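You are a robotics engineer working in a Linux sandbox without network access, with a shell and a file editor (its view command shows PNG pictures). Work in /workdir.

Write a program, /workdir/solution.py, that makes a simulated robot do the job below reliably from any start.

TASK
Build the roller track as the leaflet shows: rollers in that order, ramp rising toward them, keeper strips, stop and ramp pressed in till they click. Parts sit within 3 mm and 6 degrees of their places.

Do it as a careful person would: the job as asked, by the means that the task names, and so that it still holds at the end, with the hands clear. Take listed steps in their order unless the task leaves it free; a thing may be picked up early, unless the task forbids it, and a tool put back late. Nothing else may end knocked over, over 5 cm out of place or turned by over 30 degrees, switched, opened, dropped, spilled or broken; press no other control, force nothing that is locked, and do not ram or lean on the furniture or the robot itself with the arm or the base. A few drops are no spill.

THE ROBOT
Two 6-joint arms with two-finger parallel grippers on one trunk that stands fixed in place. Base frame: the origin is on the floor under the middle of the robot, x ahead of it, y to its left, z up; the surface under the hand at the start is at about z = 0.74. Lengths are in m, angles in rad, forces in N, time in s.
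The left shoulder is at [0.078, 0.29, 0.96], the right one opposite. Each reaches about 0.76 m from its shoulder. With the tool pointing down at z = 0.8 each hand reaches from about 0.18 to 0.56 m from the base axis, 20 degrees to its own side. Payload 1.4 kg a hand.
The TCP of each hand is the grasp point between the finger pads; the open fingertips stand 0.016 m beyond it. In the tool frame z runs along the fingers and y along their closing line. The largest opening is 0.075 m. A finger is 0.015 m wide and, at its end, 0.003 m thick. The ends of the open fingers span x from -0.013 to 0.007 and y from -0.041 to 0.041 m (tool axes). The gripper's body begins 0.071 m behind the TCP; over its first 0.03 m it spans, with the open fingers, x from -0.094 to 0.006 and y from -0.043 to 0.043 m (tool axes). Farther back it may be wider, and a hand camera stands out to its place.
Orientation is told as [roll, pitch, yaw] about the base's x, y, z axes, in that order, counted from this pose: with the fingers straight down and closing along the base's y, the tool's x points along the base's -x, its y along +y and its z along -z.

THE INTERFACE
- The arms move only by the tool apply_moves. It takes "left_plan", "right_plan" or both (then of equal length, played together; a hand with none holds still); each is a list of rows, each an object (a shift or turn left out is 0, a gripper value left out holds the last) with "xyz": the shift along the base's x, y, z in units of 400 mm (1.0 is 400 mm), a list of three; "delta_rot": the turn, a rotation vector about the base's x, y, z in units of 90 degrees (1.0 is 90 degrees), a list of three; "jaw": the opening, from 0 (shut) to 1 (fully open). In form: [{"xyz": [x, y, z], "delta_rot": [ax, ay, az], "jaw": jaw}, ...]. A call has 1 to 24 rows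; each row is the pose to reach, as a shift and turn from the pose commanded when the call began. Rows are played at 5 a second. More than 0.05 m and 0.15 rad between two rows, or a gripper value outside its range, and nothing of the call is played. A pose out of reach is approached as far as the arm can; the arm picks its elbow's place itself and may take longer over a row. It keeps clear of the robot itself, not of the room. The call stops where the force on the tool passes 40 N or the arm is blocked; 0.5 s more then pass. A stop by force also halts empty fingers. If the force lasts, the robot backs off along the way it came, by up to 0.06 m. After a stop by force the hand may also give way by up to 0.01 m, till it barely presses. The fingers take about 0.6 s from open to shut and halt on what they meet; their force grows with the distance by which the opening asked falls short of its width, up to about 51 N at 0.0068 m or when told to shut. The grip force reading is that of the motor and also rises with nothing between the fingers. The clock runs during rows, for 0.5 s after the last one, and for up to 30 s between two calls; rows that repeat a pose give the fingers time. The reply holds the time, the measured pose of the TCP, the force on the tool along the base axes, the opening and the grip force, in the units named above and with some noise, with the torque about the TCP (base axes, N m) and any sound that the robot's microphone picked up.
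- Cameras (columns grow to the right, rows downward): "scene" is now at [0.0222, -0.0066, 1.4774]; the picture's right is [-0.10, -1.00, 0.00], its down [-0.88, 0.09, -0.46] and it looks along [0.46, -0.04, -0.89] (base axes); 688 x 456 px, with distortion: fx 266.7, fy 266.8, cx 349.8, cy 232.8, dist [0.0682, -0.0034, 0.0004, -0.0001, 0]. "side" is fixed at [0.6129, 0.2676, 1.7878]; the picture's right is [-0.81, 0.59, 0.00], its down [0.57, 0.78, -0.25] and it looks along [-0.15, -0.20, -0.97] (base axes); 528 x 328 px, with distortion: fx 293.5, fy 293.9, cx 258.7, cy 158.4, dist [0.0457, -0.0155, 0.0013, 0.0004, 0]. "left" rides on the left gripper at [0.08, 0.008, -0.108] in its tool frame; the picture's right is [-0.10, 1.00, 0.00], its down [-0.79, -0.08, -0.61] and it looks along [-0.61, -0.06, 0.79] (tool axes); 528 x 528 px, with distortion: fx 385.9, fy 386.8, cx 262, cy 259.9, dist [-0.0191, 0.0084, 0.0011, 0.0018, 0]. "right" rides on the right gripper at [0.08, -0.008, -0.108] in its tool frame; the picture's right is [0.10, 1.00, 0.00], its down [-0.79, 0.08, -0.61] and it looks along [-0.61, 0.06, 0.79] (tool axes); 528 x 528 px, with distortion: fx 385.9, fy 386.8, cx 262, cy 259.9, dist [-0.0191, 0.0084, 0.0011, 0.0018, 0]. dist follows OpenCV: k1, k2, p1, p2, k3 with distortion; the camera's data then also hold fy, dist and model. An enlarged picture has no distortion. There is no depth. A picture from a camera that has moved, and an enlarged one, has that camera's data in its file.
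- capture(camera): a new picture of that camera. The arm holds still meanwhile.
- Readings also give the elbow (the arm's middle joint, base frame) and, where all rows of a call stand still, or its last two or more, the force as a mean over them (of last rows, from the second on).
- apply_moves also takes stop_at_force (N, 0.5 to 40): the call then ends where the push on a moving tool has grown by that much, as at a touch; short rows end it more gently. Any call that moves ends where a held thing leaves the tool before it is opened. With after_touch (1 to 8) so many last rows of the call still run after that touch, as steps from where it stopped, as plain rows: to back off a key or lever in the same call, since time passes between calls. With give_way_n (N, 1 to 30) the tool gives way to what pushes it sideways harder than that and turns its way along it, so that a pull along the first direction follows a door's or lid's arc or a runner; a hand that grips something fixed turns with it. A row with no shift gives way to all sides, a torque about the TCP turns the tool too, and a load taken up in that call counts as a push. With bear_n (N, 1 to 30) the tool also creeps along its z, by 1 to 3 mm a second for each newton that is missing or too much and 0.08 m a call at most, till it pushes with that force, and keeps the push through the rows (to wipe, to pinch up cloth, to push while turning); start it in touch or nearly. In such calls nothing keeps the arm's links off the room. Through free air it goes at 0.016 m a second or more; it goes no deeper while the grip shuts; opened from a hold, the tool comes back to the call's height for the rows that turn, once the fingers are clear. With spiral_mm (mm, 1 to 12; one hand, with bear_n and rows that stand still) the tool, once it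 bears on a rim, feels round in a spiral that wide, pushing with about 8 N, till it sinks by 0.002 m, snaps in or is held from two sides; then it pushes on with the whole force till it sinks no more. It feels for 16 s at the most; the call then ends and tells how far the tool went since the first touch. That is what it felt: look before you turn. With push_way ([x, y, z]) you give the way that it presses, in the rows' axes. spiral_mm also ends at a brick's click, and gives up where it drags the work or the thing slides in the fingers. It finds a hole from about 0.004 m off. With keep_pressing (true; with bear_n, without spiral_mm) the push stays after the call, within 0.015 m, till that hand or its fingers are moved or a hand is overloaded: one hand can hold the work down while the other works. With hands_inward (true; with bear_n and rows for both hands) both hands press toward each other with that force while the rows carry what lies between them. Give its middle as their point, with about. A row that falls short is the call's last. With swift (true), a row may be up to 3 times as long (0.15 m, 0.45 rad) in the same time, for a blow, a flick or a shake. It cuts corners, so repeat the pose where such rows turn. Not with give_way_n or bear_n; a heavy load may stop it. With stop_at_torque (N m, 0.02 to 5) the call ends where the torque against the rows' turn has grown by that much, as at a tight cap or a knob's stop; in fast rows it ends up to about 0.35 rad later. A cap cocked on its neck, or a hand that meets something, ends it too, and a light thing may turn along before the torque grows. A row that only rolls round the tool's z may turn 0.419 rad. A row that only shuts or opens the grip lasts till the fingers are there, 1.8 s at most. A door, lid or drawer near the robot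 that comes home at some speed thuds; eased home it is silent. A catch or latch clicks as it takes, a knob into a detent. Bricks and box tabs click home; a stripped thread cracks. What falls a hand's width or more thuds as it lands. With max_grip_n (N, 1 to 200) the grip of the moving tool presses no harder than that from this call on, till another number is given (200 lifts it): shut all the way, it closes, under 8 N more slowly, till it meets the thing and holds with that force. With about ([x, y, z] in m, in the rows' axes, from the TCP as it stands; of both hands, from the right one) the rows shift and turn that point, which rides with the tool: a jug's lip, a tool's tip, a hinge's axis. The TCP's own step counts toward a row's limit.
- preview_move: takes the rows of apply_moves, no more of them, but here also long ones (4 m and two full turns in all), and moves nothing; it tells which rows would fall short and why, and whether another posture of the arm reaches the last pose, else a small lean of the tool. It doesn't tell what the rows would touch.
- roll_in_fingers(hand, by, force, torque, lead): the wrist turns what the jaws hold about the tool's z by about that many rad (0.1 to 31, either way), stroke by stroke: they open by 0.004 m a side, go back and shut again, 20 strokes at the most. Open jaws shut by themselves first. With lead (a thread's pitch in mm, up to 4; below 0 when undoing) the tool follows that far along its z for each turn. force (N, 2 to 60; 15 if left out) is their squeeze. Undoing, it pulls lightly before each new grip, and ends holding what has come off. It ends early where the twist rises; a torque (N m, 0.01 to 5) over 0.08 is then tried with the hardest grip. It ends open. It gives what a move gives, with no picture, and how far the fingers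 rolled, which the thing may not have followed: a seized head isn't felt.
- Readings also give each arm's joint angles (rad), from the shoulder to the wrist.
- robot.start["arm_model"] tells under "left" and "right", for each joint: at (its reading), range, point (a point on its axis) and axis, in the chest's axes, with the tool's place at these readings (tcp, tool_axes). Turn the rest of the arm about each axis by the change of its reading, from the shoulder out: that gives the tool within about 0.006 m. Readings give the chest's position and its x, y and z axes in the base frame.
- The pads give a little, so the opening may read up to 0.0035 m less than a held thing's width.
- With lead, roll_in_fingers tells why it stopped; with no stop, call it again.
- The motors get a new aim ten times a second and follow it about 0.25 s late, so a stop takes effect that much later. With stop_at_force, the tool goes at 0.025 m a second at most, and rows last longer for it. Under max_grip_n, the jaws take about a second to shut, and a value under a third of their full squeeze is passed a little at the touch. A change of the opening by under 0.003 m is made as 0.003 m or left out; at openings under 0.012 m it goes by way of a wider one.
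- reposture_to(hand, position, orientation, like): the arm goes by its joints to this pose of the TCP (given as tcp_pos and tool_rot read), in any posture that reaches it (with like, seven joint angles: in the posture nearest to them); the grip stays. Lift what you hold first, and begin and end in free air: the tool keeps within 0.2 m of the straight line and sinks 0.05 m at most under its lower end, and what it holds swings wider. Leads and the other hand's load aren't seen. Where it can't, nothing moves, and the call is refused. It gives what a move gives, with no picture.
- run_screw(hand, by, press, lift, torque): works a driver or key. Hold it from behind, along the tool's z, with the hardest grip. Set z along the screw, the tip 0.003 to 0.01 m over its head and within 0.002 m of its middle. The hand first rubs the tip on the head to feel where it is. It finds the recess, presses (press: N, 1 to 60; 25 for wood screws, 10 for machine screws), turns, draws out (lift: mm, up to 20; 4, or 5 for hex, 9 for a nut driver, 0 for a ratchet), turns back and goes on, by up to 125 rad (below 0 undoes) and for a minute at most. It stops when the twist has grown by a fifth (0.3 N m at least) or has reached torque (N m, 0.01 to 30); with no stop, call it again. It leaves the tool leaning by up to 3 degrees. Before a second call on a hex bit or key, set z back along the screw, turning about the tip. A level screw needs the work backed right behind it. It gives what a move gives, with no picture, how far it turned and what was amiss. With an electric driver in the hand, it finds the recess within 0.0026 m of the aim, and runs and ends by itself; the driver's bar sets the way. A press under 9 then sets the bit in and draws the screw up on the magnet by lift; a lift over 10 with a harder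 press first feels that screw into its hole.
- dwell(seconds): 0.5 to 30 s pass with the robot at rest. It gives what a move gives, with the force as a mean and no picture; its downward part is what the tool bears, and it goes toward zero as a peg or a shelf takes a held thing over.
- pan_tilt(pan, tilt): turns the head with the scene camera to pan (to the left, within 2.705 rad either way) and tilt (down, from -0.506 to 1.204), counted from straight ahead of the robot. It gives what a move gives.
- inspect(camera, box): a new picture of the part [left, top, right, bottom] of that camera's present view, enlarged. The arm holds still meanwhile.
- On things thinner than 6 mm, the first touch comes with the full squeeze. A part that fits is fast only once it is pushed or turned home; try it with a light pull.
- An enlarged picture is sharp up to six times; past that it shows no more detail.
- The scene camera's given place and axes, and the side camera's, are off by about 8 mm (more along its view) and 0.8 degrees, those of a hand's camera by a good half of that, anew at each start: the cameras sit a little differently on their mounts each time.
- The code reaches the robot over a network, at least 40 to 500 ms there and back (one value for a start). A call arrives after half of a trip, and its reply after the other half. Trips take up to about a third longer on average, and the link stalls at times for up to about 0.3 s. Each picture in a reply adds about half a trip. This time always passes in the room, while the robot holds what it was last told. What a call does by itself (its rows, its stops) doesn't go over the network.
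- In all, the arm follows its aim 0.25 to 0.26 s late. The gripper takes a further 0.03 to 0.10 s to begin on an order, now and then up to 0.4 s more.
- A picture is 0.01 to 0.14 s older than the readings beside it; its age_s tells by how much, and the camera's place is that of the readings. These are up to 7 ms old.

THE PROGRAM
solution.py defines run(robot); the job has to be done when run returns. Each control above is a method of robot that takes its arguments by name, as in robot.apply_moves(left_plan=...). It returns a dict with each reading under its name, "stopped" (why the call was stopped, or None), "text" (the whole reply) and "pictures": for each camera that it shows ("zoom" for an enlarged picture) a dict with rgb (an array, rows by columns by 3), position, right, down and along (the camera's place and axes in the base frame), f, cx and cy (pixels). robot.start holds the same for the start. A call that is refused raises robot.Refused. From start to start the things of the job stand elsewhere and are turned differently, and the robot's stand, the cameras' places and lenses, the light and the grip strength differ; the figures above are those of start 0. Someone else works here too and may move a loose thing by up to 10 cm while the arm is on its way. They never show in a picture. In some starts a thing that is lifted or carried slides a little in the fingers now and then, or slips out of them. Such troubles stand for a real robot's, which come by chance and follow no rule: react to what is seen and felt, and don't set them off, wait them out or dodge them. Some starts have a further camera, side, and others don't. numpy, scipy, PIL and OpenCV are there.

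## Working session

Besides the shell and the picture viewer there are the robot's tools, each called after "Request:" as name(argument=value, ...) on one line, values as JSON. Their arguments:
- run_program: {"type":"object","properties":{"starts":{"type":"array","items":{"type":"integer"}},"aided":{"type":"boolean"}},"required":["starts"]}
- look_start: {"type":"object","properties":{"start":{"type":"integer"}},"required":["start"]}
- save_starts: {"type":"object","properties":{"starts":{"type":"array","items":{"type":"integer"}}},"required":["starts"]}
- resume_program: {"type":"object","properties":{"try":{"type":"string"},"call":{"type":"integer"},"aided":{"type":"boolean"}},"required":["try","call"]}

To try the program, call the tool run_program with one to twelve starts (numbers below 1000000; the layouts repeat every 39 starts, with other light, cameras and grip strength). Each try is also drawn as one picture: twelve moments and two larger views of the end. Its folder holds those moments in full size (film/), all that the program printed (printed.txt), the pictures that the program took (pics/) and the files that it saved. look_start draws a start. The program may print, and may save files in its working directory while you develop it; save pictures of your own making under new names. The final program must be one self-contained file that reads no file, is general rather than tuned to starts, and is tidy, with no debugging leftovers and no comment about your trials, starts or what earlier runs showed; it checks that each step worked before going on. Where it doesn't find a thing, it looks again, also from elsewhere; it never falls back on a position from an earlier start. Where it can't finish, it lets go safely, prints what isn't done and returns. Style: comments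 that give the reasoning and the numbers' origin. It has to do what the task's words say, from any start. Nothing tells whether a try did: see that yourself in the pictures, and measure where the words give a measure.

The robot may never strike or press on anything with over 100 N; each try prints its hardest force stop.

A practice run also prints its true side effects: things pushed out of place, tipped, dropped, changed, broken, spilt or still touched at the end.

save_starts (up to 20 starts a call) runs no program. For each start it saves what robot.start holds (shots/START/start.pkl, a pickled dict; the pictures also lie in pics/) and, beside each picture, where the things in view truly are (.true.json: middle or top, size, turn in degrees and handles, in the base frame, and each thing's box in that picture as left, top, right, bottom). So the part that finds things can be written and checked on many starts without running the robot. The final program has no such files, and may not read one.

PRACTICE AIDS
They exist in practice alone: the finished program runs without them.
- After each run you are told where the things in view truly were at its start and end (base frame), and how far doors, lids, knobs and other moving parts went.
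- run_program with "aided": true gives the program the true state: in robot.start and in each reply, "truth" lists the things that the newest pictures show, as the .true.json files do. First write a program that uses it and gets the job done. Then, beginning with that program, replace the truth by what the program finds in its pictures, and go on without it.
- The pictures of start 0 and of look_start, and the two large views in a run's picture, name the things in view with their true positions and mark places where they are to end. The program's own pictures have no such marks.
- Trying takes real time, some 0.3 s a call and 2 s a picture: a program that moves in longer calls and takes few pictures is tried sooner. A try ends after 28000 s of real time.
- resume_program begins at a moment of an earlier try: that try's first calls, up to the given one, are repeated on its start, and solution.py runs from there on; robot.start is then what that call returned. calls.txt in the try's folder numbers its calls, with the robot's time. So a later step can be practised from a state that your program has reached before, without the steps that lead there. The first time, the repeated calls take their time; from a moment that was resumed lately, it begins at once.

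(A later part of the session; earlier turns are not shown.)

```bash
cd /workdir; cat src/70_bench.py src/90_job.py
```

```text
# ---------------------------------------------------------------- the bench as the robot knows it

# In the order of the search: strips may lie on other things, and the dark ramp is what is left over.
PARTS = sorted((kind for kind, _ in PLACES), key=lambda kind: kind is not KEEPER)


def tool_turn(yaw, out=0.0, lean=0.0):
    """Tool orientation by its yaw, its tilt away from the camera's side and its lean, in degrees."""
    return rot_z(yaw * DEG) @ rot_y(-out * DEG) @ rot_x(lean * DEG) @ DOWN


class Bench:
    def __init__(self, robot):
        self.link = Link(robot)
        self.arms = [Arm(self.link, hand) for hand in HANDS]
        self.tall = np.zeros(GRID, np.float32)
        self.fixtures, self.parts = [], []
        self.eye = self.area = self.mat = None  # the scene camera's pose; the free mat in its view and on the grid

    @property
    def things(self):
        """All that lies on the bench."""
        return self.fixtures + [p for p in self.parts if all(p is not arm.held for arm in self.arms)]

    @property
    def channel(self):
        return self.fixtures[0]

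    @property
    def seated(self):
        return [p for p in self.parts if p.seat is not None]

    @property
    def assembly(self):
        """The channel's shape with the parts that sit in it; they hide most of its own edges."""
        return compound([Thing(TRACK, np.eye(4))] + [Thing(p.kind, p.seat) for p in self.seated])

    def sitting(self, seat):
        return next((p for p in self.seated if apart(p.seat, seat)[0] < 0.01), None)

    def astray(self, part):
        """Whether a part has fallen on the channel."""
        P = np.abs(apply(inv(self.channel.T) @ part.T, part.kind.skin))
        cradled = part.kind.round and any(map(part.lies_at, cradles([self.channel])))
        return part.seat is None and not cradled and ((P[:, 0] < 0.24) & (P[:, 1] < 0.022)).any()

    def missing(self, parts):
        kinds = list(PARTS)
        for part in parts:
            kinds.remove(part.kind)
        return kinds

    def move_channel(self, T):
        self.channel.T = T
        for part in self.seated:
            part.T = T @ part.seat

    def other(self, arm):
        return self.arms[1 - self.arms.index(arm)]

    def terrain(self, *without):
        return Terrain(self.tall, [t for t in self.things if t not in without])

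    def terrain_with(self, arm):
        """The terrain for the other hand, when this one holds a part in the middle."""
        hand = Thing(TRACK, arm.T)
        hand.shape = make_gripper(arm.gap)
        return Terrain(self.tall, self.things + [hand, arm.held])

    def resting_places(self, part, terrain):
        """Where a part can be set down on its way: a roller in a free notch, others on free mat."""
        others = [t for t in self.things if t is not part]
        if part.kind.round:
            return [T @ twin for T in cradles([self.channel]) for twin in SPINS
                    if all(norm(t.middle - T[:3, 3]) > 0.03 for t in others if t.kind.round)]
        if part.kind is KEEPER:
            return []
        free = (terrain.maps[..., 0] < TABLE) & self.mat
        room = cv2.distanceTransform(free.astype(np.uint8), cv2.DIST_L2, 3)
        rows, cols = np.indices(GRID)
        places = []
        for x, y in ((0.33, 0.45), (0.33, 0.2), (0.3, 0), (0.33, -0.2), (0.33, -0.45)):
            r, c = cell(np.array([x, y]))
            merit = np.minimum(room, 70) - 0.25 * np.hypot(rows - r, cols - c)
            r, c = np.unravel_index(merit.argmax(), GRID)
            if room[r, c] > 40:
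                places += [pose(rot_z(yaw), [VIEW_X[1] - r * MM, VIEW_Y[1] - c * MM, TABLE]) @ rest
                           for yaw in np.arange(0, 360, 45) * DEG for rest in part.kind.rests[:2]]
        return places

    def park(self, arm):
        """Out of the scene camera's view and of the other arm's way."""
        side = SIDE[arm.hand]
        goal = pose(tool_turn(45 * side), [0.2, 0.52 * side, 1.0])
        if apart(arm.T, goal)[0] > 0.03:
            arm.travel(goal, self.terrain(), 0.03)
        if arm.adrift and not arm.held:
            with suppress(Trouble):  # the next approach finds the aim too, only less well
                arm.regain_aim()

    def overview(self):
        """The bench from above: the scene camera's whole view, and seven enlarged parts of it."""
        for arm in self.arms:
            self.park(arm)
        whole = self.link.picture("scene")
        pictures = [whole]
        half = 0.31 * whole.f[0] * np.array([1, whole.size[1] / whole.size[0]])
        for x, y in [(0.29, y) for y in (0.47, 0.16, -0.16, -0.47)] + [(0.63, y) for y in (0.38, 0, -0.38)]:
            u = np.clip(whole.pixels(np.array([x, y, TABLE])), half + 1, whole.size - half - 1)
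            pictures.append(self.link.enlarged("scene", np.r_[u - half, u + half]))
        return top_view(pictures)

    def survey(self):
        """The first look. The head stays as it is afterward, so that all overviews agree."""
        for tilt in (1.0, 0.88, 1.12):
            self.link.call("pan_tilt", pan=0.0, tilt=tilt)
            view = self.overview()
            self.area, cards = bench_area(view)
            self.fixtures = find_fixtures(view, self.area)
            note("survey", np.round([t.score for t in self.fixtures], 2))
            if len(self.fixtures) == 5:
                break
        if not self.fixtures or self.channel.kind is not TRACK:
            raise Trouble("the channel isn't to be seen")
        self.eye, self.mat = view.at, on_grid(view, self.area) > 0
        self.parts = find_parts(view, self.area, PARTS, self.fixtures)
        note(" parts", [(p.kind.name[:3], round(float(p.score), 2)) for p in self.parts])
        keep("view", view, items=[(t.kind.name, t.T) for t in self.things])
        self.tall = tall_things(view, self.area, cards, self.things)

    def has_left(self, part, view):
        """Whether a seated part is seen to be gone. It may be hidden, and under a strip a roller can't get out."""
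        if any(p.fast and (p is part or p.kind is KEEPER and abs(p.seat[0, 3] - part.seat[0, 3]) < 0.1) for p in self.seated):
            return False
        hiders = hiders_in(view, [p for p in self.parts if p in self.things and p.seat is None], 15 * MM)
        return painted(view, part.kind, inv(view.at) @ part.T, hiders)[1] > 0.6 and find_as_before(view, part, self.things) < 0.15

    def review(self, search=True):
        """Finds channel and parts anew, and checks the seated ones. Tells whether the channel had moved."""
        view = self.overview()
        view.at = self.eye
        cards = bench_area(view)[1]
        T = find_channel_again(view, self.area, self.assembly, self.channel.T, self.fixtures[1:])
        if T is None:
            raise Trouble("the channel isn't to be seen")
        shifted = apart(T, self.channel.T)[0] > 0.003 or apart(T, self.channel.T)[1] > 0.8 * DEG
        if shifted:
            self.move_channel(T)
        sure = self.seated + [arm.held for arm in self.arms if arm.held]
        loose = [p for p in self.parts if p not in sure]
        self.parts = sure + find_parts(view, self.area, self.missing(sure), self.fixtures + self.seated, loose)
        gone = [part for part in self.seated if self.has_left(part, view)]
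        self.parts = [part for part in self.parts if part not in gone]
        self.parts += find_parts(view, self.area, [part.kind for part in gone], self.things)
        note(" review", [(p.kind.name[:3] + "*" * (p.seat is not None) + "+" * (p not in loose + sure), round(float(p.score), 2)) for p in self.parts])
        keep("view", view, items=[(t.kind.name, t.T) for t in self.things])
        self.tall = tall_things(view, self.area, cards, self.things)
        if search and self.missing(self.parts):
            self.search()
            self.tall = tall_things(view, self.area, cards, self.things)
        return shifted

    def search(self):
        """Looks for the missing parts from near by, with the hands' cameras."""
        for arm in self.arms:
            for x, y, out in [(x, y, out) for x, out in ((0.26, 0), (0.42, 0), (0.6, 20)) for y in (0.45, 0.15)]:
                T = view_pose(arm, tool_turn(0, out), np.array([x, y * SIDE[arm.hand], TABLE]), 0.37, (262, 110))
                if arm.held or not self.missing(self.parts) or arm.leeway(T) < 0.08:
                    continue
                arm.travel(T, self.terrain(), 0.03)
                view = top_view([arm.look(rows=200)])  # the fingers show below that row
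                area = self.area & cv2.erode(view.rgb.any(2).astype(np.uint8), disc(9))
                found = find_parts(view, area, self.missing(self.parts), self.things)
                note(" search", arm.hand, x, y, [(p.kind.name[:3], round(float(p.score), 2)) for p in found])
                keep("search", view, items=[(t.kind.name, t.T) for t in found])
                self.parts += [p for p in found if p.score > 0.35]
            self.park(arm)

    def sight_poses(self, arm, terrain):
        """Views of the fixtures, with the wrist in all the ways that the work will need. Where one is out of
        reach, the nearest other point of a fixture takes its place."""
        side, hand = SIDE[arm.hand], hand_points(FULL_GAP)[::3]
        ends = [apply(self.channel.T, [x, 0, 0.02]) for x in (-0.15, 0.15)]
        end, middle = max(ends, key=lambda p: p[1] * side), self.channel.middle
        rack, holder = [max((t.middle for t in self.fixtures if t.kind is kind), key=lambda p: p[1] * side, default=end)
                        for kind in (ROLLER_RACK, STRIP_HOLDER)]
        points = [apply(t.T, t.kind.middle + k * t.shape.hull.max(0) * X) for t in self.fixtures for k in (0, -0.4, 0.4, -0.8, 0.8)]
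        for wanted, yaw, out, lean, distance in (
                (end, -20, 0, 0, 0.36), (end, 0, 20, 0, 0.27), (end, 40, 0, -15, 0.28), (rack, 80, 0, 0, 0.27),
                (rack, 0, -10, 15, 0.28), (end, -50, -15, 0, 0.29), (end, -90, 0, 0, 0.25), (holder, -90, 0, 25, 0.26),
                (middle, -80, 25, 10, 0.26), (middle, -40, 10, -20, 0.27), (middle, -10, 30, 0, 0.25),
                (end, 0, -10, 0, 0.25)):
            for point in [wanted] + sorted(points, key=lambda p: norm(p - wanted)):
                T = view_pose(arm, tool_turn(yaw * side, out, lean * side), point, distance)
                T = moved(T, UP * max(0.0, terrain.shortfall(apply(T, hand)) + 0.055))
                if arm.leeway(T) > 0.1:
                    yield T
                    break

    def calibrate(self):
        """Tells whether both hands saw enough."""
        calibration = Calibration(self.arms, self.fixtures)
        terrain, seen = self.terrain(), []
        for arm in self.arms:
            for gap in (0.02, FULL_GAP):
                arm.fingers(gap)
                calibration.see_fingers(arm)
            seen.append(0)
            for T in self.sight_poses(arm, terrain):
                with suppress(Trouble):  # one view less does no harm
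                    arm.travel(T, terrain, 0.055)
                    arm.settle(T, tries=1)
                    seen[-1] += calibration.see_fixtures(arm, self.parts) > 0
            self.park(arm)
        return min(seen) >= 6


# ---------------------------------------------------------------- the job

MOST_STAGES, MOST_TROUBLES = 80, 30  # a smooth job takes about 20 stages
SETBACKS = (Trouble, ValueError, IndexError, cv2.error)  # an odd picture may also upset a computation


class Job:
    def __init__(self, robot):
        self.bench = Bench(robot)
        self.handler = Handler(self.bench)
        self.doubted = []  # seats in which a part would not go home
        self.pops = 0  # those that have been seen to
        self.failures = {}  # by part

    def undone(self, places=PLACES):
        sitting = [self.bench.sitting(seat) for _, seat in places]
        return [place for place, part in zip(places, sitting) if not (part and (part.fast or part.kind.round))]

    def prepare(self):
        """The fixtures are the yardstick for the arms, so none may move while they are measured."""
        for _ in range(3):
            self.bench.survey()
            if self.bench.calibrate() and not self.bench.review():
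                return
        raise Trouble("the hands' cameras don't make out the bench")

    def choices(self, places):
        """Shares the parts out among the places; gives the pairs of part and seat in the order to try them."""
        bench, ranked = self.bench, []
        for kind in dict.fromkeys(kind for kind, _ in places):
            # A seated roller may have to move on, to free the only notch that another one can be brought to.
            parts = [p for p in bench.parts if p.kind is kind and (p.seat is None or kind.round)]
            seats = [seat for k, seat in places if k is kind and (kind.round or not bench.sitting(seat))]
            if not parts or not seats:
                continue
            costs = rough_costs(bench, kind, parts, seats)
            costs += 5 * (costs > 0) * np.array([[p.seat is not None] for p in parts])
            for i, j in zip(*linear_sum_assignment(costs)):
                part, seat, cost = parts[i], seats[j], costs[i, j]
                others = [p for p in bench.parts if p is not part and p in bench.things]
                if bench.sitting(seat) is part:
                    continue
                # Rollers that need a free notch on their way go first. Of the strips, the standing ones
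                # are in the way of the others, and so is one that lies on another.
                rank = -cost if kind.round else cost - 30 * part.T[2, 2] - 1000 * (part.middle[2] - TABLE)
                rank += 20 * self.failures.get(part, 0) - 500 * (cost == 0) - 1000 * (part not in bench.things)
                place = apply(bench.channel.T @ seat, kind.middle)
                ranked.append((rank + 200 * any(norm(p.middle - place) < 0.02 for p in others), part, seat))
        if not ranked:
            raise Trouble("a part is missing")
        return [choice[1:] for choice in sorted(ranked, key=lambda choice: choice[0])]

    def plan_for(self, choices):
        """A plan that brings one of the parts to its seat, or else one that makes a part easier to take."""
        bench = self.bench
        for part, seat in choices:
            plan = Plan(bench, part, seat)
            if part not in bench.things or plan.first_step()[1]:
                return plan
        for part, seat in choices:
            # What has been tried in vain counts against either way.
            detour = Detour(bench, part, seat)
            cost = detour.first_step()[0] + 5 * self.failures.get(part, 0)
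            if cost > 12:  # dragging takes that much at least
                dragging = Dragging(bench, part, seat)
                if dragging.way and dragging.cost + 3 * len(part.trail) < cost:
                    return dragging
            if cost < NEVER or part.lies_at(bench.channel.T @ seat):
                return detour
        raise Trouble(f"no hand reaches the {choices[0][0].kind.name}")

    def press_home(self, part):
        """One that doesn't snap is pressed harder and at other spots. If it lies low and still stays silent,
        it was home before, given that a snap is unaccounted for or that putting it in anew hasn't helped."""
        link, heights = self.bench.link, []
        for along, limit in zip((0, 0.052, -0.052) if part.kind is KEEPER else (0, 0), (33, 37, 37)):
            part.fast, high = self.handler.press(part, along, limit)
            heights.append(high)
            note("pressed", part.fast, "%.1f" % (high * 1e3), truth(part.kind.name.split()[-1], part.middle))
            if part.fast:
                return
        heard = link.snaps - link.pops > sum(other.fast for other in self.bench.seated)
        part.fast = np.abs(heights).max() < 0.004 and (heard or any(seat is part.seat for seat in self.doubted))
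        if not part.fast:
            self.doubted.append(part.seat)
            part.seat = None
            raise Trouble(f"the {part.kind.name} doesn't click")

    def stage(self, places):
        """One stage of work on these places."""
        bench = self.bench
        for arm in bench.arms:
            if arm.held and (self.failures.get(arm.held, 0) % 3 == 2 or all(arm.held.kind is not kind for kind, _ in places)):
                self.handler.put_away(arm)
                bench.review()
        for _, seat in self.undone(places):
            if bench.sitting(seat) and not any(arm.held for arm in bench.arms):
                return self.press_home(bench.sitting(seat))
        choices = self.choices(places)
        choices = [(part, seat) for part, seat in choices if part not in bench.things or bench.astray(part)] or choices
        plan = self.plan_for(choices)
        part, seat = plan.part, plan.seat
        part.seat, snaps = None, bench.link.snaps
        try:
            if isinstance(plan, Dragging):
                return self.handler.drag(plan)
            there = self.handler.move(plan, all(seat is not other for other in self.doubted))
        except Trouble:
            self.failures[part] = self.failures.get(part, 0) + 1
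            raise
        if there:
            part.seat, part.fast = seat, bench.link.snaps > snaps and not part.kind.round
            bench.move_channel(bench.channel.T)
            note("SEATED", part.kind.name, "t %.0f" % bench.link.last["time_s"], truth(part.kind.name.split()[-1], part.middle), truth("channel"))

    def work(self):
        troubles, upset = 0, False
        for _ in range(MOST_STAGES):
            try:
                if upset:
                    self.handler.get_clear()
                    self.bench.review()
                    upset = False
                if self.bench.link.pops > self.pops:  # the sound doesn't tell which part came out
                    self.pops = self.bench.link.pops
                    for part in self.bench.seated:
                        part.fast = False
                    self.bench.review()
                places = next((step for step in STEPS if self.undone(step)), None)
                if places is None:
                    return
                self.handler.trying = None
                self.stage(places)
                if not self.undone(places):  # a look at the whole before the next step
                    self.bench.review()
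                    checkpoint(self.bench, "step%d" % [s is places for s in STEPS].index(True))
            except SETBACKS as trouble:
                note("TROUBLE", trouble if isinstance(trouble, Trouble) else traceback.format_exc())
                troubles, upset = troubles + 1, True
                if troubles > MOST_TROUBLES:
                    raise

    def leave(self):
        """Hands empty and clear of the work."""
        with suppress(Trouble):
            if any(arm.held or arm.T[2, 3] < TABLE + 0.1 for arm in self.bench.arms):
                self.handler.get_clear()
        for arm in self.bench.arms:
            with suppress(Trouble):
                if arm.held:
                    self.handler.put_away(arm)
                self.bench.park(arm)


def run(robot):
    job = Job(robot)
    try:
        job.prepare()
        checkpoint(job.bench, "cal")
        job.work()
    except SETBACKS as trouble:
        print("Gave up:", trouble)
    finally:
        job.leave()
    undone = job.undone()
    print("Not done: " + ", ".join(kind.name for kind, _ in undone) if undone else "The roller track is built.")
```

```bash
cd /workdir; cat src/45_survey.py; cat dev/dbg.py dev/x_run.py dev/at.py
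```

```text
# ---------------------------------------------------------------- the view from above

VIEW_X, VIEW_Y = (0.10, 0.92), (-0.78, 0.78)  # the bench, as far as it matters to the arms
COARSE = 4  # mm to a pixel in the first search for things


def top_view(pictures):
    """Joins pictures from one place into one that looks straight down, 1 mm to a pixel."""
    eye = pictures[0].at[:3, 3]
    axes = np.array([[0.0, -1, 0], [-1, 0, 0], [0, 0, -1]])
    f, cx, cy = (eye[2] - TABLE) / MM, (VIEW_Y[1] - eye[1]) / MM, (VIEW_X[1] - eye[0]) / MM
    size = (round(np.ptp(VIEW_Y) / MM), round(np.ptp(VIEW_X) / MM))
    total, weights = 0, 1e-9
    for pic in pictures:
        K = np.array([[pic.f[0], 0, pic.c[0]], [0, pic.f[1], pic.c[1]], [0, 0, 1]])
        H = K @ pic.at[:3, :3].T @ axes @ np.linalg.inv([[f, 0, cx], [0, f, cy], [0, 0, 1]])
        x, y = [np.minimum(np.arange(n), np.arange(n)[::-1]).clip(0, 25) / 25 for n in pic.size]
        rgb, weight = pic.rgb, np.outer(y, x).astype(np.float32)
        if pic.dist is not None:  # the whole view only fills in where no enlarged one lies
            rgb, weight = cv2.undistort(rgb, K, pic.dist), weight * 1e-3
        rgb, weight = [cv2.warpPerspective(a, H, size, flags=cv2.WARP_INVERSE_MAP | how)
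                       for a, how in ((rgb, cv2.INTER_CUBIC), (weight, cv2.INTER_LINEAR))]
        total, weights = total + rgb * weight[..., None], weights + weight[..., None]
    return Picture({"rgb": (total / weights + 0.5).astype(np.uint8), "f": f, "cx": cx, "cy": cy, "position": eye,
                    "right": axes[0], "down": axes[1], "along": axes[2]})


def disc(width):
    return cv2.getStructuringElement(cv2.MORPH_ELLIPSE, (width, width))


def bench_area(view):
    """Mask of the open mat, and the outline of what stands at its far side (the two cards)."""
    mat = cv2.morphologyEx(view.paint("mat").astype(np.uint8), cv2.MORPH_OPEN, disc(9))
    outer = max(cv2.findContours(mat, cv2.RETR_EXTERNAL, cv2.CHAIN_APPROX_SIMPLE)[0], key=cv2.contourArea)
    area = cv2.fillConvexPoly(np.zeros_like(mat), cv2.convexHull(outer), 1)
    paper = cv2.morphologyEx(view.paint("white").astype(np.uint8), cv2.MORPH_OPEN, disc(7))
    cards = []
    for c in cv2.findContours(paper, cv2.RETR_EXTERNAL, cv2.CHAIN_APPROX_SIMPLE)[0]:
        x, y, w, h = cv2.boundingRect(c)
        if y < 10 and w > 100:  # they reach out of the view at the top
            cards.append(cv2.convexHull(c)[:, 0])
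            cv2.fillConvexPoly(area, cards[-1], 0)
    return cv2.erode(area, disc(7)), cards


def best_boxes(weight, length, width, count, step):
    """Middles (pixels) and headings of the boxes of that size (mm) with the highest mean weight."""
    small = cv2.resize(weight.astype(np.float32), None, fx=1 / COARSE, fy=1 / COARSE, interpolation=cv2.INTER_AREA)
    r = int(np.hypot(length, width) / 2 / COARSE) + 1
    down, right = np.mgrid[-r:r + 1, -r:r + 1] * COARSE
    yaws = np.arange(0, np.pi, step)
    scores = []
    for a in yaws:
        along, across = down * np.cos(a) + right * np.sin(a), right * np.cos(a) - down * np.sin(a)
        kernel = np.prod([np.clip((n / 2 - np.abs(d)) / COARSE + 0.5, 0, 1)
                          for n, d in ((length, along), (width, across))], axis=0)
        scores.append(cv2.filter2D(small, -1, (kernel / kernel.sum()).astype(np.float32), borderType=cv2.BORDER_CONSTANT))
    best, which = np.max(scores, axis=0), np.argmax(scores, axis=0)
    found = []
    for _ in range(count):
        row, col = np.unravel_index(best.argmax(), best.shape)
        if best[row, col] > 0.15:
            found.append(((np.array([col, row]) + 0.5) * COARSE - 0.5, yaws[which[row, col]], best[row, col]))
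        cv2.circle(best, (int(col), int(row)), int(0.8 * min(length, 60) / COARSE), 0, -1)
    return found


def cover(view, things, grow):
    mask = np.zeros(view.rgb.shape[:2], np.uint8)
    for t in things:
        silhouette(view, t.shape, t.T, mask)
    return cv2.dilate(mask, disc(2 * grow + 1)) > 0


def at_first(kind):
    """A fixture's shape before the work begins."""
    return FULL_RACK if kind is ROLLER_RACK else kind.shape


def find_fixture(view, kind, weight):
    """A big flat thing (channel, rack or holder) where the weight is highest, with its fit."""
    length, width, height = np.ptp(kind.shape.hull, axis=0)
    fits = []
    for u, yaw, _ in best_boxes(weight, length / MM, width / MM, 2, 2.5 * DEG if kind is TRACK else 5 * DEG):
        p = view.ground(u, TABLE + height / 3)[0]
        for a in (yaw, yaw + np.pi)[:2 if kind is TRACK else 1]:
            T = pose(rot_z(a), [p[0], p[1], TABLE])
            spread = np.diag([0.008, 0.006, 0, 0, 0, 0.03])
            # The camera's place is off by some 10 mm along its view, and by 0.8 degrees.
            spread[:3, 2] = T[:3, :3].T @ unit(p - view.at[:3, 3]) * 0.012
            spread[3, 3] = spread[4, 4] = 0.8 * DEG
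            fit = fit_shape(view, at_first(kind), inv(view.at) @ T, spread)
            merit = fit.share
            if kind is TRACK:  # the yellow label lies at the stop's end
                label = np.round(view.project(apply(fit.T, box(-195, -85, 2, 13, 3, 3) * MM))).astype(np.int32)
                patch = cv2.fillConvexPoly(np.zeros(weight.shape, np.uint8), cv2.convexHull(label), 1) > 0
                merit += 0.3 * view.paint("yellow")[patch].sum() / max(patch.sum(), 1)
            fits.append((merit, fit))
    fit = max(fits, key=lambda f: f[0], default=(0, None))[1]
    return fit if fit and fit.share > 0.3 else None


def level_camera(view, fits):
    """The camera's height and lean that put all these fitted things flat on the mat."""
    at = view.at
    for _ in range(2):
        H, g = np.diag(np.array([0.012, 0.8 * DEG, 0.8 * DEG]) ** -2), np.zeros(3)
        about = shift(*at[:3, 3])
        for fit in fits:
            T = at @ fit.T
            flat = pose(rot_z(heading(T[:3, 0])), [T[0, 3], T[1, 3], TABLE])
            # Floor of the error: a model that is 0.3 % too big looks 2 mm too near.
            doubt = np.linalg.inv(fit.info + np.eye(6))[2:5, 2:5] + np.diag([0.001, 0.1 * DEG, 0.1 * DEG]) ** 2
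            J = adjoint(inv(flat) @ about)[2:5, 2:5]
            H += J.T @ np.linalg.solve(doubt, J)
            g -= J.T @ np.linalg.solve(doubt, log_pose(inv(flat) @ T)[2:5])
        at = about @ motion(np.r_[0, 0, np.linalg.solve(H, g), 0]) @ inv(about) @ at
    return at


def find_fixtures(view, area):
    """Channel, racks and holders; sets the view's camera right on the way."""
    def share(*names):
        return np.any([view.paint(n) for n in names], axis=0) & (area > 0)

    mat, orange = view.paint("mat"), share("orange")
    weights = {TRACK: share("white") + 0.6 * share("yellow") + 0.3 * share("black") - 0.5 * mat,
               ROLLER_RACK: share("black", "red", "blue") + 0.8 * share("white") + 0.3 * orange - 1.0 * mat,
               STRIP_HOLDER: share("black") + 0.5 * orange - 1.0 * mat}
    found = []
    for kind in (TRACK, ROLLER_RACK, ROLLER_RACK, STRIP_HOLDER, STRIP_HOLDER):
        taken = cover(view, [Thing(k, view.at @ f.T) for k, f in found], 5)
        fit = find_fixture(view, kind, np.where(taken, -1, weights[kind]))
        if fit:
            found.append((kind, fit))
    view.at = level_camera(view, [fit for _, fit in found])
    things = []
    for kind, fit in found:
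        T = view.at @ fit.T
        p = view.ground(view.project(fit.T[:3, 3]), TABLE)[0]
        T = inv(view.at) @ pose(rot_z(heading(T[:3, 0])), p)
        fit = fit_shape(view, at_first(kind), T, np.diag([0.0015, 0.0015, 0, 0, 0, 0.005]))
        things.append(Thing(kind, view.at @ fit.T, fit.share))
    return things


def find_channel_again(view, area, shape, was, fixed):
    """The pose of the channel, whose shape includes its parts: where it was, else anywhere. Or None."""
    weight = ((area > 0) & ~cover(view, fixed, 2)) * (1.0 - 1.5 * view.paint("mat"))
    guesses = [was]
    for u, yaw, _ in best_boxes(weight, 480, 68, 3, 2.5 * DEG):
        # Both ends look alike once the label is covered; a push doesn't turn it half round.
        yaw += np.pi * (np.cos(yaw - heading(was[:3, 0])) < 0)
        guesses.append(pose(rot_z(yaw), view.ground(u, TABLE + 0.012)[0] - 0.012 * UP))
    fits = [fit_shape(view, shape, inv(view.at) @ T, np.diag([0.008, 0.006, 0, 0, 0, 0.03])) for T in guesses]
    fit = max(fits, key=lambda f: f.share)
    note(" channel again", np.round([f.share for f in fits], 2), mmdeg(inv(was) @ view.at @ fit.T))
    return view.at @ fit.T if fit.share > 0.35 else None


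def judge(pic, kind, fit, hiders, mask=None):
    """How well a fit explains the picture, from 0 to 1: by its edges, by its colour, and by
    how little of the mask (the colour that is still unexplained) lies right round it."""
    colour = painted(pic, kind, fit.T, hiders)[0]
    if kind.round:  # of two outlines that fit, the longer one explains more
        return fit.share ** 1.5 * colour ** 0.5 * sleek(pic, kind, fit.T, hiders) * min(fit.seen / 160, 1.2) ** 0.3
    score = fit.share * colour ** 2 - 0.002 * fit.strain
    if mask is not None:
        u = pic.project(apply(fit.T, kind.shape.hull))
        ring = np.zeros(mask.shape, np.uint8)
        for width, value in ((9, 1), (4, 0)):
            cv2.polylines(ring, [cv2.convexHull(np.round(u).astype(np.int32))], True, value, width)
        inside = silhouette(pic, kind.shape, pic.at @ fit.T, np.zeros_like(ring))
        score *= 1 - mask[ring > inside].mean() if (ring > inside).any() else 0
    return score


def stances(view, kind, u, yaw, mask, keep):
    """The ways to lie, round the pixel u, whose silhouettes best match the mask."""
    r = int(np.ptp(kind.shape.hull, axis=0).max() / MM * 0.75) + 12
    origin = np.round(u).astype(int) - r
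    patch = cv2.getRectSubPix(mask.astype(np.float32), (2 * r + 1, 2 * r + 1), tuple((origin + r).astype(float)))
    patch = cv2.resize(patch, None, fx=0.5, fy=0.5, interpolation=cv2.INTER_AREA)
    yaws = yaw + np.array([0, np.pi]) if kind is KEEPER else np.arange(0, 360, 10) * DEG
    ranked = []
    for rest in kind.rests:
        high = apply(rest, kind.middle)[2]
        for a in yaws:
            T = pose(rot_z(a), view.ground(u, TABLE + high)[0] - high * UP) @ rest
            outline_px = (view.pixels(apply(T, kind.shape.hull)) - origin) / 2 - 5
            shape = np.zeros(np.array(patch.shape) - 10, np.uint8)
            cv2.fillConvexPoly(shape, cv2.convexHull(np.round(outline_px * 8).astype(np.int32)), 1, shift=3)
            rim = cv2.dilate(shape, disc(5)) - shape
            match = cv2.matchTemplate(patch, (shape - 0.5 * rim).astype(np.float32), cv2.TM_CCORR)
            _, top, _, (col, row) = cv2.minMaxLoc(match)
            # Pixels of the colour that are explained count for, those claimed without it against.
            ranked.append((2 * top - shape.sum(), moved(T, np.array([5 - row, 5 - col, 0]) * 2 * MM)))
    ranked.sort(key=lambda s: -s[0])
    best = []
    for _, T in ranked:
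        if len(best) < keep and all(apart(T, other)[1] > 25 * DEG for other in best):
            best.append(T)
    return best


def find_cradled(view, kind, known):
    """The best match for a roller in the free seats of racks and channel, or None."""
    found = []
    hiders = hiders_in(view, known, -1 * MM)
    for seat in cradles(known):
        T = inv(view.at) @ seat
        free = all(norm(t.middle - seat[:3, 3]) > 0.02 for t in known if t.kind.round)
        if free and painted(view, kind, T, hiders)[0] > 0.6:
            fit = fit_shape(view, kind.shape, T, play(kind, seat, [0.0015, 0.0015, 0], 0.01), hiders)
            found.append(Thing(kind, seat, judge(view, kind, fit, hiders)))
    return max((t for t in found if t.score > 0.35), key=lambda t: t.score, default=None)


def find_fallen(view, kind, mask, known):
    """The best match for a roller that lies anyhow, or None. In the channel only its edges betray a white one."""
    places = [(view.ground(u, TABLE + 0.025)[0], (5, 5, 0), rot_z(0)) for u, _, _ in best_boxes(mask, 38, 38, 2, 30 * DEG)]
    for channel in [t for t in known if t.kind is TRACK and "white" in kind.paints]:
        places += [(apply(channel.T, [x, 0, 0.028]), (13, 4, 0), channel.T[:3, :3]) for x in np.arange(-0.2, 0.21, 0.04)]
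    best = Thing(kind, None, 0.3)
    for middle, leeway, axes in places:
        near = [t for t in known if t.shape.gap(apply(inv(t.T), middle[None]))[0] < 0.06]
        if best.score > 0.75 or any(t.kind.round and norm(t.middle - middle) < 0.015 for t in near):
            continue
        hiders = hiders_in(view, near, -1 * MM)
        fits = [fit_shape(view, kind.shape, inv(view.at) @ T, play(kind, T, np.multiply(leeway, MM), 8 * DEG, axes), hiders, 2)
                for T in [pose(axes @ R, middle) for R in TUMBLES]]
        for fit in sorted(fits, key=lambda fit: -judge(view, kind, fit, hiders))[:4]:
            T = grounded(kind, upright(view.at @ fit.T), view.at[:3, 3], near)[0]
            fit = fit_shape(view, kind.shape, inv(view.at) @ T, play(kind, T, [0.001, 0.001, 0], 2 * DEG), hiders, 2)
            score = judge(view, kind, fit, hiders) - 2 * (T[2, 3] - TABLE - 0.025)  # most fall all the way
            if score > best.score and all(norm(t.middle - T[:3, 3]) > 0.03 for t in near if t.kind.round):
                best = Thing(kind, T, score)
    return None if best.T is None else best


def find_part(view, kind, mask, known):
    """The best match for a part among the pixels of the mask, or None."""
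    length, width = {KEEPER: (200, 30), CARTON_STOP: (55, 45)}.get(kind, (38, 38))
    eye, best = view.at[:3, 3], Thing(kind, None, 0.2)
    for k, (u, yaw, weight) in enumerate(best_boxes(mask, length, width, 3, 3 * DEG if kind is KEEPER else 30 * DEG)):
        if k and (best.score > 0.5 or weight < 0.4):
            break
        near = [t for t in known if t.shape.gap(apply(inv(t.T), view.ground(u, TABLE + 0.02)))[0] < length * MM]
        hiders, ways = hiders_in(view, near, -1 * MM), stances(view, kind, u, yaw, mask, 8)
        # Next to other things it may lie on them, tipped; and a fallen strip may be propped up at one end.
        tips = [(0.1, 0)] + [(1.0, 0)] * bool(near)
        if kind is KEEPER and overlap(apply(ways[0], kind.skin[::2]), [t for t in near if t.kind is not STRIP_HOLDER]) > 0:
            tips += [(1.3, pitch) for pitch in (-17, -12, -7, 7, 12, 17)]
        for way, (loose, pitch) in product(ways, tips):
            axes, middle = rot_z(heading(way[:3, 0])), apply(way, kind.middle)
            T = pose(rot(axes[:, 1] * pitch * DEG), middle) @ shift(*-middle) @ way
            T = grounded(kind, T, eye, near)[0] if pitch else T
            turns = np.array([6, 1.5, 0] if kind is KEEPER else [7, 7, 0]) * loose + [0, 0, 3]
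            spread = play(kind, T, [0.004, 0.004, 0], turns * DEG, axes)
            fit = fit_shape(view, kind.shape, inv(view.at) @ T, spread, hiders, keep=2)
            lain, flaw = grounded(kind, view.at @ fit.T, eye, near)
            fit = fit_shape(view, kind.shape, inv(view.at) @ lain, spread * [0.4, 0.4, 0, 0.2, 0.2, 0.2], hiders, 2)
            # In doubt, the plain way to lie is the likelier one.
            score = judge(view, kind, fit, hiders, mask) - 0.03 * loose - 0.1 * (lain[2, 2] < -0.5) - 5 * flaw
            if score > best.score:
                best = Thing(kind, view.at @ fit.T, score)
    return None if best.T is None else best


def find_as_before(view, part, known, mask=None):
    """How well a part matches the picture where it is thought to be."""
    hiders = hiders_in(view, [t for t in known if t is not part], -1 * MM)
    spread = play(part.kind, part.T, [0.0015, 0.0015, 0], 0.7 * DEG)
    return judge(view, part.kind, fit_shape(view, part.shape, inv(view.at) @ part.T, spread, hiders), hiders, mask)


def unexplained(view, area, kind, things, anywhere):
    """Mask of the kind's colour, without what the known things account for. The channel has a yellow
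    label, and shadows and grooves are dark; so stop and ramp are looked for on other things only at need."""
    alike = [t for t in things if kind.paints[0] in t.kind.paints]
    if not anywhere and kind in (CARTON_STOP, ENTRY_RAMP):
        alike = [t for t in things if kind is ENTRY_RAMP or t.kind is TRACK]
    mask = view.paint(kind.paints[0]) & ~cover(view, alike, 1)
    mask = (mask & ((area if kind is not KEEPER else cv2.dilate(area, np.ones((21, 1)), iterations=3)) > 0)).astype(np.uint8)
    if anywhere:
        mask = cv2.morphologyEx(mask, cv2.MORPH_OPEN, disc(7 if kind is CARTON_STOP else 13))
    if kind is CARTON_STOP:  # its pad belongs to it; the folding rule is yellow too, but far longer
        mask = cv2.morphologyEx(mask, cv2.MORPH_CLOSE, disc(23))
        for blob in cv2.findContours(mask, cv2.RETR_EXTERNAL, cv2.CHAIN_APPROX_SIMPLE)[0]:
            if max(cv2.minAreaRect(blob)[1]) > 125 and not anywhere:
                cv2.drawContours(mask, [blob], 0, 0, cv2.FILLED)
    return mask > 0


def find_parts(view, area, kinds, known, before=()):
    """Looks for one part of each of the kinds listed, outside of the known things. A part of `before`
    that still lies as it did keeps its pose, which may stem from a closer look."""
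    found = []
    for kind in kinds:
        things = known + found
        mask = unexplained(view, area, kind, things, False)
        part = find_cradled(view, kind, things) if kind.round else find_part(view, kind, mask, things)
        if kind.round and (part is None or part.score < 0.62):
            other = find_fallen(view, kind, mask, things)
            part = other if other and other.score > (part.score + 0.05 if part else 0) else part
        # Stop and ramp can have fallen on the channel only once their turn has come.
        due = any(t.kind is KEEPER and t.seat is not None for t in known)
        if due and kind in (CARTON_STOP, ENTRY_RAMP) and (part is None or part.score < 0.4):
            upon = cover(view, [t for t in things if t.kind is TRACK], 50).astype(np.uint8)
            other = find_part(view, kind, unexplained(view, area & upon, kind, things, True), things)
            part = other if other and other.score > (part.score if part else 0.25) else part
        for old in before:
            if old.kind is kind and old not in found and (part is None or norm(old.middle - part.middle) < 0.04):
                old.score = find_as_before(view, old, things, mask)
                if old.score > (part.score - 0.06 if part else 0.35):
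                    part = old
            if old.kind is kind and part and norm(old.middle - part.middle) < 0.1:
                part.trail = old.trail or part.trail
        if part:
            found.append(part)
    return found
import pickle,traceback,time
np.set_printoptions(precision=4,suppress=True,linewidth=200)
LOG=[]; NOTES=[]; HOOK={}; CNT=[None]
KINDS={k.name:k for k in list(ROLLERS.values())+[KEEPER,CARTON_STOP,ENTRY_RAMP,TRACK,ROLLER_RACK,STRIP_HOLDER]}
def note(*a):
    NOTES.append(' '.join(str(x) for x in a)); open('notes.txt','a').write(NOTES[-1]+'\n')
def keep(tag,pic,arm=None,**k):
    if tag not in('cal',): note('   #%d'%len(LOG),tag,'call',CNT[0] and CNT[0].n)
    LOG.append(dict(tag=tag,rgb=cv2.imencode('.png',pic.rgb)[1],f=pic.f,c=pic.c,dist=pic.dist,at=pic.at,gap=arm and arm.gap,mount=arm and arm.mount,state=state(),hand=arm and arm.hand,truth=CNT[0] and CNT[0].truth,**k))
def dump(**k): pickle.dump(dict(log=LOG,**k),open('log.pkl','wb'))
def mmdeg(T): return np.round(log_pose(T)*([1e3]*3+[1/DEG]*3),1)
def describe(k,i):
    g=k if isinstance(k,Grasps) else GRASPS[k.shape]; H=g.held[i]; A=g.at[i]
    return 'w%.0f tip%s dir%s lean%.0f'%(g.width[i]*1e3,np.round(apply(H,[0,0,TIP])*1e3).astype(int),np.round(H[:3,2],2),apart(A,H)[1]/DEG)
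class Counter:
    def __init__(s,robot,n=0): s.r=robot; s.n=n; s.start=robot.start; s.Refused=robot.Refused; s.truth=None; CNT[0]=s
    def __getattr__(s,name):
        def f(**k):
            s.n+=1; r=getattr(s.r,name)(**k); s.truth=r.get('truth',s.truth)
            extra=[l for l in r.get('text','').split('\n') if name not in('capture','inspect') and not l.startswith(('time_s','left_','right_','chest','head ')) and l.strip()]
            extra=[l for l in extra if not l.startswith(('Played','truth')) and 'joints allow' not in l and not l.startswith('stops so far')]
            if extra: note('   >>',s.n,name,' | '.join(extra)[:300])
            return r
        return f
def checkpoint(b,tag):
    b.link.call('dwell',seconds=0.5); n=CNT[0].n
    pk=lambda t:(t.kind.name,t.T,t.score,{k:v for k,v in t.__dict__.items() if k not in('kind','shape','T','score')})
    S=dict(n=n,arms=[dict({k:v for k,v in a.__dict__.items() if k not in('link','held')},held=b.parts.index(a.held) if a.held else None) for a in b.arms],
           fixtures=[pk(t) for t in b.fixtures],parts=[pk(t) for t in b.parts],rest={k:v for k,v in b.__dict__.items() if k not in('link','arms','fixtures','parts')})
    import gzip; pickle.dump(S,gzip.open('cp_%s.pkl'%tag,'wb',1)); note('CHECKPOINT',tag,'call',n,'t',b.link.last['time_s'])
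def restore(robot,f):
    import gzip; S=pickle.load(gzip.open(f,'rb')); b=Bench(Counter(robot,S['n'])); b.__dict__.update(S['rest'])
    def un(t): x=Thing(KINDS[t[0]],t[1],t[2]); x.__dict__.update(t[3]); return x
    b.fixtures=[un(t) for t in S['fixtures']]; b.parts=[un(t) for t in S['parts']]
    for a,d in zip(b.arms,S['arms']): a.__dict__.update(d); a.lag=LAG.copy(); a.held=None if d['held'] is None else b.parts[d['held']]
    return b
def truth(name,near=None):
    T=[t for t in CNT[0].truth or [] if name in t['name']]
    if near is not None and T: T=[min(T,key=lambda t:norm(np.subtract(t['centre'],near)))]
    return [(t['centre'],t['yaw'],t['tilt']) for t in T]
_init=Bench.__init__
def _bi(b,robot): _init(b,robot); HOOK['b']=b
Bench.__init__=_bi
def state():
    b=HOOK.get('b')
    return b and dict(fixtures=[(t.kind.name,t.T) for t in b.fixtures],parts=[(t.kind.name,t.T,t.seat) for t in b.parts],
        arms=[dict(T=a.T,gap=a.gap,mount=a.mount,held=b.parts.index(a.held) if a.held in b.parts else None,grip=a.grip,meant=a.meant,width=a.width) for a in b.arms])
_run=run
def run(robot):
    t0=time.time(); c=Counter(robot)
    try: _run(c)
    except Exception: note(traceback.format_exc()); print('CRASH')
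    finally: print('troubles',sum(n.startswith('TROUBLE') for n in NOTES),'real %.0f cpu %.0f'%(time.time()-t0,time.process_time())); dump()
# exec: at(dir,idx) -> bench as it was at that kept picture (offline)
exec(open('/workdir/dev/lib.py').read())
import gzip,functools
NOTES=[]; LOG=[{}]
def note(*a): NOTES.append(' '.join(str(x) for x in a))
def keep(*a,**k): pass
def mmdeg(T): return np.round(log_pose(T)*([1e3]*3+[1/DEG]*3),1)
def describe(k,i):
    g=k if isinstance(k,Grasps) else GRASPS[k.shape]; H=g.held[i]; A=g.at[i]
    return 'w%.0f tip%s dir%s lean%.0f'%(g.width[i]*1e3,np.round(apply(H,[0,0,TIP])*1e3).astype(int),np.round(H[:3,2],2),apart(A,H)[1]/DEG)
class Fake:
    Refused=KeyError
    def __init__(s): s.start=dict(pickle.load(open('/workdir/shots/0/start.pkl','rb')))
FAKE=Fake()
@functools.lru_cache(2)
def logof(d): return pickle.load(open(d+'/log.pkl','rb'))['log'],pickle.load(gzip.open(d+'/cp_cal.pkl','rb'))
def put(a,T,gap):
    R=chain(a.hand,a.angles_for(T))[0]; L=a.link.last=dict(a.link.last)
    L[a.hand+'_tcp_pos']=R[:3,3]; L[a.hand+'_tool_rot']=Rotation.from_matrix(R[:3,:3]@DOWN.T).as_euler('xyz'); L[a.hand+'_finger_gap']=gap; a.aim=R
def at(d,i):
    L,S=logof(d); l=L[i]; st=l['state']; b=Bench(FAKE); b.__dict__.update(S['rest'])
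    b.fixtures=[Thing(KINDS[n],T) for n,T in st['fixtures']]; b.parts=[Thing(KINDS[n],T) for n,T,_ in st['parts']]
    for p,(_,_,s) in zip(b.parts,st['parts']): p.seat=s
    for a,d,s in zip(b.arms,S['arms'],st['arms']):
        a.fault=d['fault']; put(a,s['T'],s['gap']); a.held=None if s['held'] is None else b.parts[s['held']]; a.grip,a.meant,a.width=s['grip'],s['meant'],s['width']
        if a.held: a.held.T=a.T@a.grip
    return b,l
def sight(b,l):
    a=b.arms[HANDS.index(l['hand'])]; p=unkeep(l); a.look=lambda rows=None:p
    return Sight(b,a)
```

```bash
cd /workdir; grep -n -E '^TROUBLE' runs/040_start34/notes.txt | head -12; awk 'NR>=0' runs/040_start34/notes.txt | grep -n '' | sed -n '/keeper strip doesn.t show/,/a part is missing/p' | cut -c1-220 | head -150
```

```text
144:TROUBLE the red roller is not in its seat
458:TROUBLE the keeper strip doesn't show to the other hand
544:TROUBLE the keeper strip doesn't go in
549:TROUBLE a pose is out of reach
551:TROUBLE a pose is out of reach
560:TROUBLE a pose is out of reach
726:TROUBLE the fingers missed the keeper strip
755:TROUBLE stopped in row 10 (left hand): the held thing left the tool; the commanded pose is now the measured one
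1094:TROUBLE a part is missing
1127:TROUBLE a part is missing
1152:TROUBLE a part is missing
1183:TROUBLE a part is missing
458:TROUBLE the keeper strip doesn't show to the other hand
459:   aim [-13.  -0. -15.] 17
460:   aim [-9. -6. -8.] 11
461:   aim [13. -0.  3.] 13
462: channel again [0.81 0.81 0.6  0.62] [ 0.2 -0.5  0.  -0.   0.   0.1]
463: review [('blu*', 0.78), ('red*', 0.75), ('red*', 0.69), ('whi*', 0.8), ('whi*', 0.77), ('whi*', 0.75), ('whi*', 0.72), ('whi*', 0.68), ('kee*', 0.81), ('kee', 0.77), ('kee', 0.72), ('kee', 0.63), ('sto', 0.64), ('ra
464:   #82 view call 494
465:next air cost 7.4 [ 0.321 -0.014  0.874]
466:to left w13 tip[-52   0  30] dir[ 0.  0. -1.] lean0
467:  settle right 0 [0.4 0.1 2.7] 0.65
468: held 0.81 gap 36.3 [ 0.3 -0.1 -0.2  0.1 -0.1  0.3]
469:   #83 held call 499
470:   aim [14.  6.  1.] 18
471:  settle left 0 [-1.4  0.6 -4.1] 0.80
472: held 0.82 gap 36.3 [ 0.  -0.  -0.1 -0.3  0.   0.1]
473:   #84 held call 505
474: offered 0.59 [-4.8  1.7 -0.1  0.4  0.1  0.1]
475:   #85 offered call 506
476:   aim [ -7.  -1. -10.] 4
477:  settle left 1 [ 0.2 -0.7 -0.2] 0.18
478: in [-0.8  0.5  0.6]
479: gap 12.0 of 13.2 force 56
480: held 0.45 gap 12.0 [-0.   0.1  0.4 -0.4 -0.1  0.1]
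481:   #86 held call 517
482:next goal cost 0.5 [0.503 0.046 0.748]
483:   aim [ -5.   5. -12.] 16
484:   aim [-24.  15. -21.] 31
485:   eased off
486:   aim [-12.   5. -16.] 10
487:   aim [-11.   2. -14.] 8
488:  settle left 2 [-0.2 -0.3  0.4] 0.09
489: held 0.69 gap 12.0 [ 0.1 -0.1  0.2  0.1 -0.3 -0.1]
490:   #87 held call 523
491: channel 0.78 [ 0.5 -0.7  0.2  0.3 -0.1  0.2]
492:   aim [-16.   8. -17.] 16
493:   wall [ -4.8 -11.4  17.4] [-3.5  0.9  1.9]
494:   low [ -4.8 -11.4  26.4] [-3.5  0.9  1.9]
495:  settle left 0 [-0.2  0.2  1.4] 0.34
496: held 0.66 gap 11.9 [-0.1 -0.   0.7  0.2 -2.2  0.1]
497:   #88 held call 527
498: channel 0.80 [ 0.2  0.3  0.   0.3 -0.1  0.1]
499:  settle left 0 [-0.2  0.6 -1.3] 0.39
500: held 0.68 gap 11.9 [-0.1  0.1 -0.1  0.  -0.2 -0.1]
501:   #89 held call 529
502: channel 0.77 [-0.1 -0.1  0.4  0.3 -0.1 -0.1]
503:   aim [-14.  17. -16.] 19
504:   wall [ -2.9 -10.2  17.1] [-3.1  2.7  1.9]
505:   low [ -2.9 -10.2  26.1] [-3.1  2.7  1.9]
506:   aim [ 13. -11.   4.] 16
507:  settle left 0 [0.5 0.4 1.2] 0.20
508: held 0.64 gap 11.9 [-0.1 -0.1  1.   0.3 -2.   0.1]
509:   #90 held call 533
510: channel 0.80 [ 0.   0.1  0.1  0.3 -0.   0.1]
511:   aim [ -1.   5. -11.] 5
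512:  settle left 1 [-0.5  0.4 -1.3] 0.08
513: held 0.67 gap 11.9 [ 0.   0.1 -0.3 -0.3 -0.2 -0.1]
514:   #91 held call 536
515: channel 0.77 [ 0.1 -0.1  0.   0.3 -0.1 -0.1]
516:   aim [-20.   8. -19.] 26
517:   wall [ 0.6 -4.7 13.2] [-5.   1.5  1.1]
518:   low [ 0.6 -4.7 22.2] [-5.   1.5  1.1]
519:   aim [ 16. -16.   1.] 24
520:  settle left 0 [0.3 0.1 2. ] 0.47
521: held 0.69 gap 11.9 [-0.1 -0.1  0.5  0.2 -0.4  0.1]
522:   #92 held call 540
523: channel 0.79 [ 0.1 -0.1  0.1  0.1 -0.   0.1]
524:   aim [-18.  15. -16.] 20
525:   wall [ -3.8 -11.2  20.1] [-4.1  2.3  2.7]
526:   low [ -3.8 -11.2  29.1] [-4.1  2.3  2.7]
527:   aim [ 18. -10.   7.] 22
528:   aim [ -5.   3. -13.] 3
529:   aim [-20.   9. -14.] 20
530:  settle left 1 [ 0.7 -1.1  1.8] 0.27
531: held 0.67 gap 11.9 [-0.1 -0.   0.4 -0.  -0.4 -0. ]
532:   #93 held call 545
533: channel 0.79 [-0.6  0.1  0.1  0.1 -0.1 -0. ]
534:   aim [ -2.   8. -19.] 2
535:   wall [ -4.2 -12.6  19.1] [-0.1  0.2  0.3]
536:   low [ -4.2 -12.6  28.1] [-0.1  0.2  0.3]
537:   aim [  7. -12.  -8.] 15
538:  settle left 1 [ 0.7 -0.4  2.4] 0.15
539: held 0.63 gap 11.9 [-0.  -0.   0.2  0.1 -0.5  0. ]
540:   #94 held call 550
541: channel 0.78 [ 0.7  0.1  0.5  0.1 -0.   0. ]
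542:   wall [ -3.2 -12.2  19. ] [ 0.1 -0.5  3.4]
543:   low [ -3.2 -12.2  28. ] [ 0.1 -0.5  3.4]
544:TROUBLE the keeper strip doesn't go in
545:   low travel 0.5 0.94
546:   aim [-38.  23. -27.] 26
547:   eased off
548:   >> 554 apply_moves left hand out of reach, approached as far as the arm can: row 2 (row 2: joint 4 at its end (1 is at the shoulder); short by 0.021 m and 0.087 rad)
549:TROUBLE a pose is out of reach
550:   >> 555 apply_moves left hand out of reach, approached as far as the arm can: row 2 (row 2: joint 4 at its end (1 is at the shoulder); short by 0.012 m and 0.017 rad)
551:TROUBLE a pose is out of reach
552:   aim [  8. -14.   1.] 18
553:   aim [22. -8. -8.] 9
554:   aim [ 20.  -3. -10.] 10
555: channel again [0.81 0.81 0.6  0.62] [-0.6 -0.4  0.   0.   0.  -0.1]
556: review [('blu*', 0.78), ('red*', 0.75), ('red*', 0.69), ('whi*', 0.8), ('whi*', 0.77), ('whi*', 0.75), ('whi*', 0.72), ('whi*', 0.68), ('kee*', 0.81), ('kee', 0.77), ('kee', 0.72), ('kee', 0.63), ('sto', 0.65), ('ra
557:   #95 view call 566
558:put away keeper strip [0.36  0.21  0.791] 0.1
559:   >> 567 apply_moves left hand out of reach, approached as far as the arm can: row 1 (row 1: joint 4 at its end (1 is at the shoulder); short by 0.006 m and 0.017 rad)
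560:TROUBLE a pose is out of reach
561: channel again [0.81 0.81 0.6  0.62] [-0.6 -0.4  0.   0.  -0.  -0.1]
562: review [('blu*', 0.78), ('red*', 0.75), ('red*', 0.69), ('whi*', 0.8), ('whi*', 0.77), ('whi*', 0.75), ('whi*', 0.72), ('whi*', 0.68), ('kee*', 0.81), ('kee', 0.77), ('kee', 0.72), ('kee', 0.63), ('sto', 0.64), ('ra
563:   #96 view call 577
564:put away keeper strip [0.36  0.21  0.791] 0.1
565: regained [-0.4 -0.3  0.3  0.   0.   0. ]
566: channel again [0.81 0.81 0.6  0.62] [-0.6 -0.4  0.   0.  -0.  -0.1]
567: review [('blu*', 0.78), ('red*', 0.75), ('red*', 0.69), ('whi*', 0.8), ('whi*', 0.77), ('whi*', 0.75), ('whi*', 0.72), ('whi*', 0.68), ('kee*', 0.81), ('kee', 0.72), ('kee', 0.63), ('kee+', 0.61), ('sto', 0.65), ('r
568:   #97 view call 594
569:pick keeper strip left cost 0.8 [0.407 0.211 0.759] w13 tip[ 0  0 30] dir[ 0.17  0.   -0.98] lean0
570:  settle left 0 [1.5 0.3 1.2] 0.13
571: loose keeper strip [0.71 0.37 0.71] 0.71 [ 0.3 -1.2  0. ] [-1.2  0.7 -0.7] up 88.7
572:   #98 loose call 598
573:  settle left 1 [ 0.6 -0.5  0.3] 0.27
574: down [-0.7  0.3 -0.3] [0.3 0.5 1. ] open 33
575: gap 12.0 of 13.2 force 56
576: held 0.62 gap 12.0 [ 5.3 -0.4  3.4  2.7  3.4 -0.2]
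577:   #99 held call 605
578:next goal cost 0.4 [0.503 0.045 0.748]
579:  settle left 0 [ 0.1 -0.4  0.1] 0.39
580: held 0.79 gap 12.0 [-5.6  0.2 -2.6 -2.7 -3.7  0.1]
581:   #100 held call 609
582: channel 0.82 [ 0.3 -0.  -0.6  0.2 -0.1 -0.2]
583:   aim [-4.  7. -9.] 7
584:  settle left 0 [0.4 0.2 0.5] 0.20
585: held 0.72 gap 12.0 [-0.4 -0.1 -0.8  0.2  0.4  0.1]
586:   #101 held call 611
587: channel 0.78 [ 0.1 -0.1 -0.9  0.  -0.1  0.1]
588:   aim [-19.   9. -13.] 28
589:   wall [-1.1 -0.7  3.6] [-4.1  1.5  0.1]
590:   low [-2.6  0.1  3.2] [-0.2 -0.3  0.1]
591:   aim [-17.  16. -15.] 31
592:   slide 5 [-0.1  0.5  1.4] [-2.7  3.  -1.1]
593:   aim [-27.  17. -16.] 39
594:   slide 1 [ 2.5 -0.   2.2] [-4.7  3.6  0.1]
595:   aim [-23.  15. -15.] 36
596:   slide -3 [5.7 0.1 2.5] [-4.1  3.9 -0.1]
597:   aim [ 20. -17.  12.] 23
598:   level [ 4.  -0.6  4.8] [ 1.9 -1.3  1.7]
599:   aim [ 25. -20.  12.] 29
600:   eased off
601:inserted 0
602:   aim [13. -1.  7.] 15
603:   aim [-12.   8.  -1.] 18
604: channel 0.72 [-1.3  1.4  0.3 -0.  -0.3  0.1]
605: sits keeper strip [0.69 0.1 ] [-0.2 -1.3  1.2 -1.5 -0.2  0. ]
606:   #102 sits call 622
607:SEATED keeper strip t 1323 [([0.486, 0.047, 0.763], -89.0, 0)] [([0.515, -0.056, 0.756], -89.0, 0)]
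```

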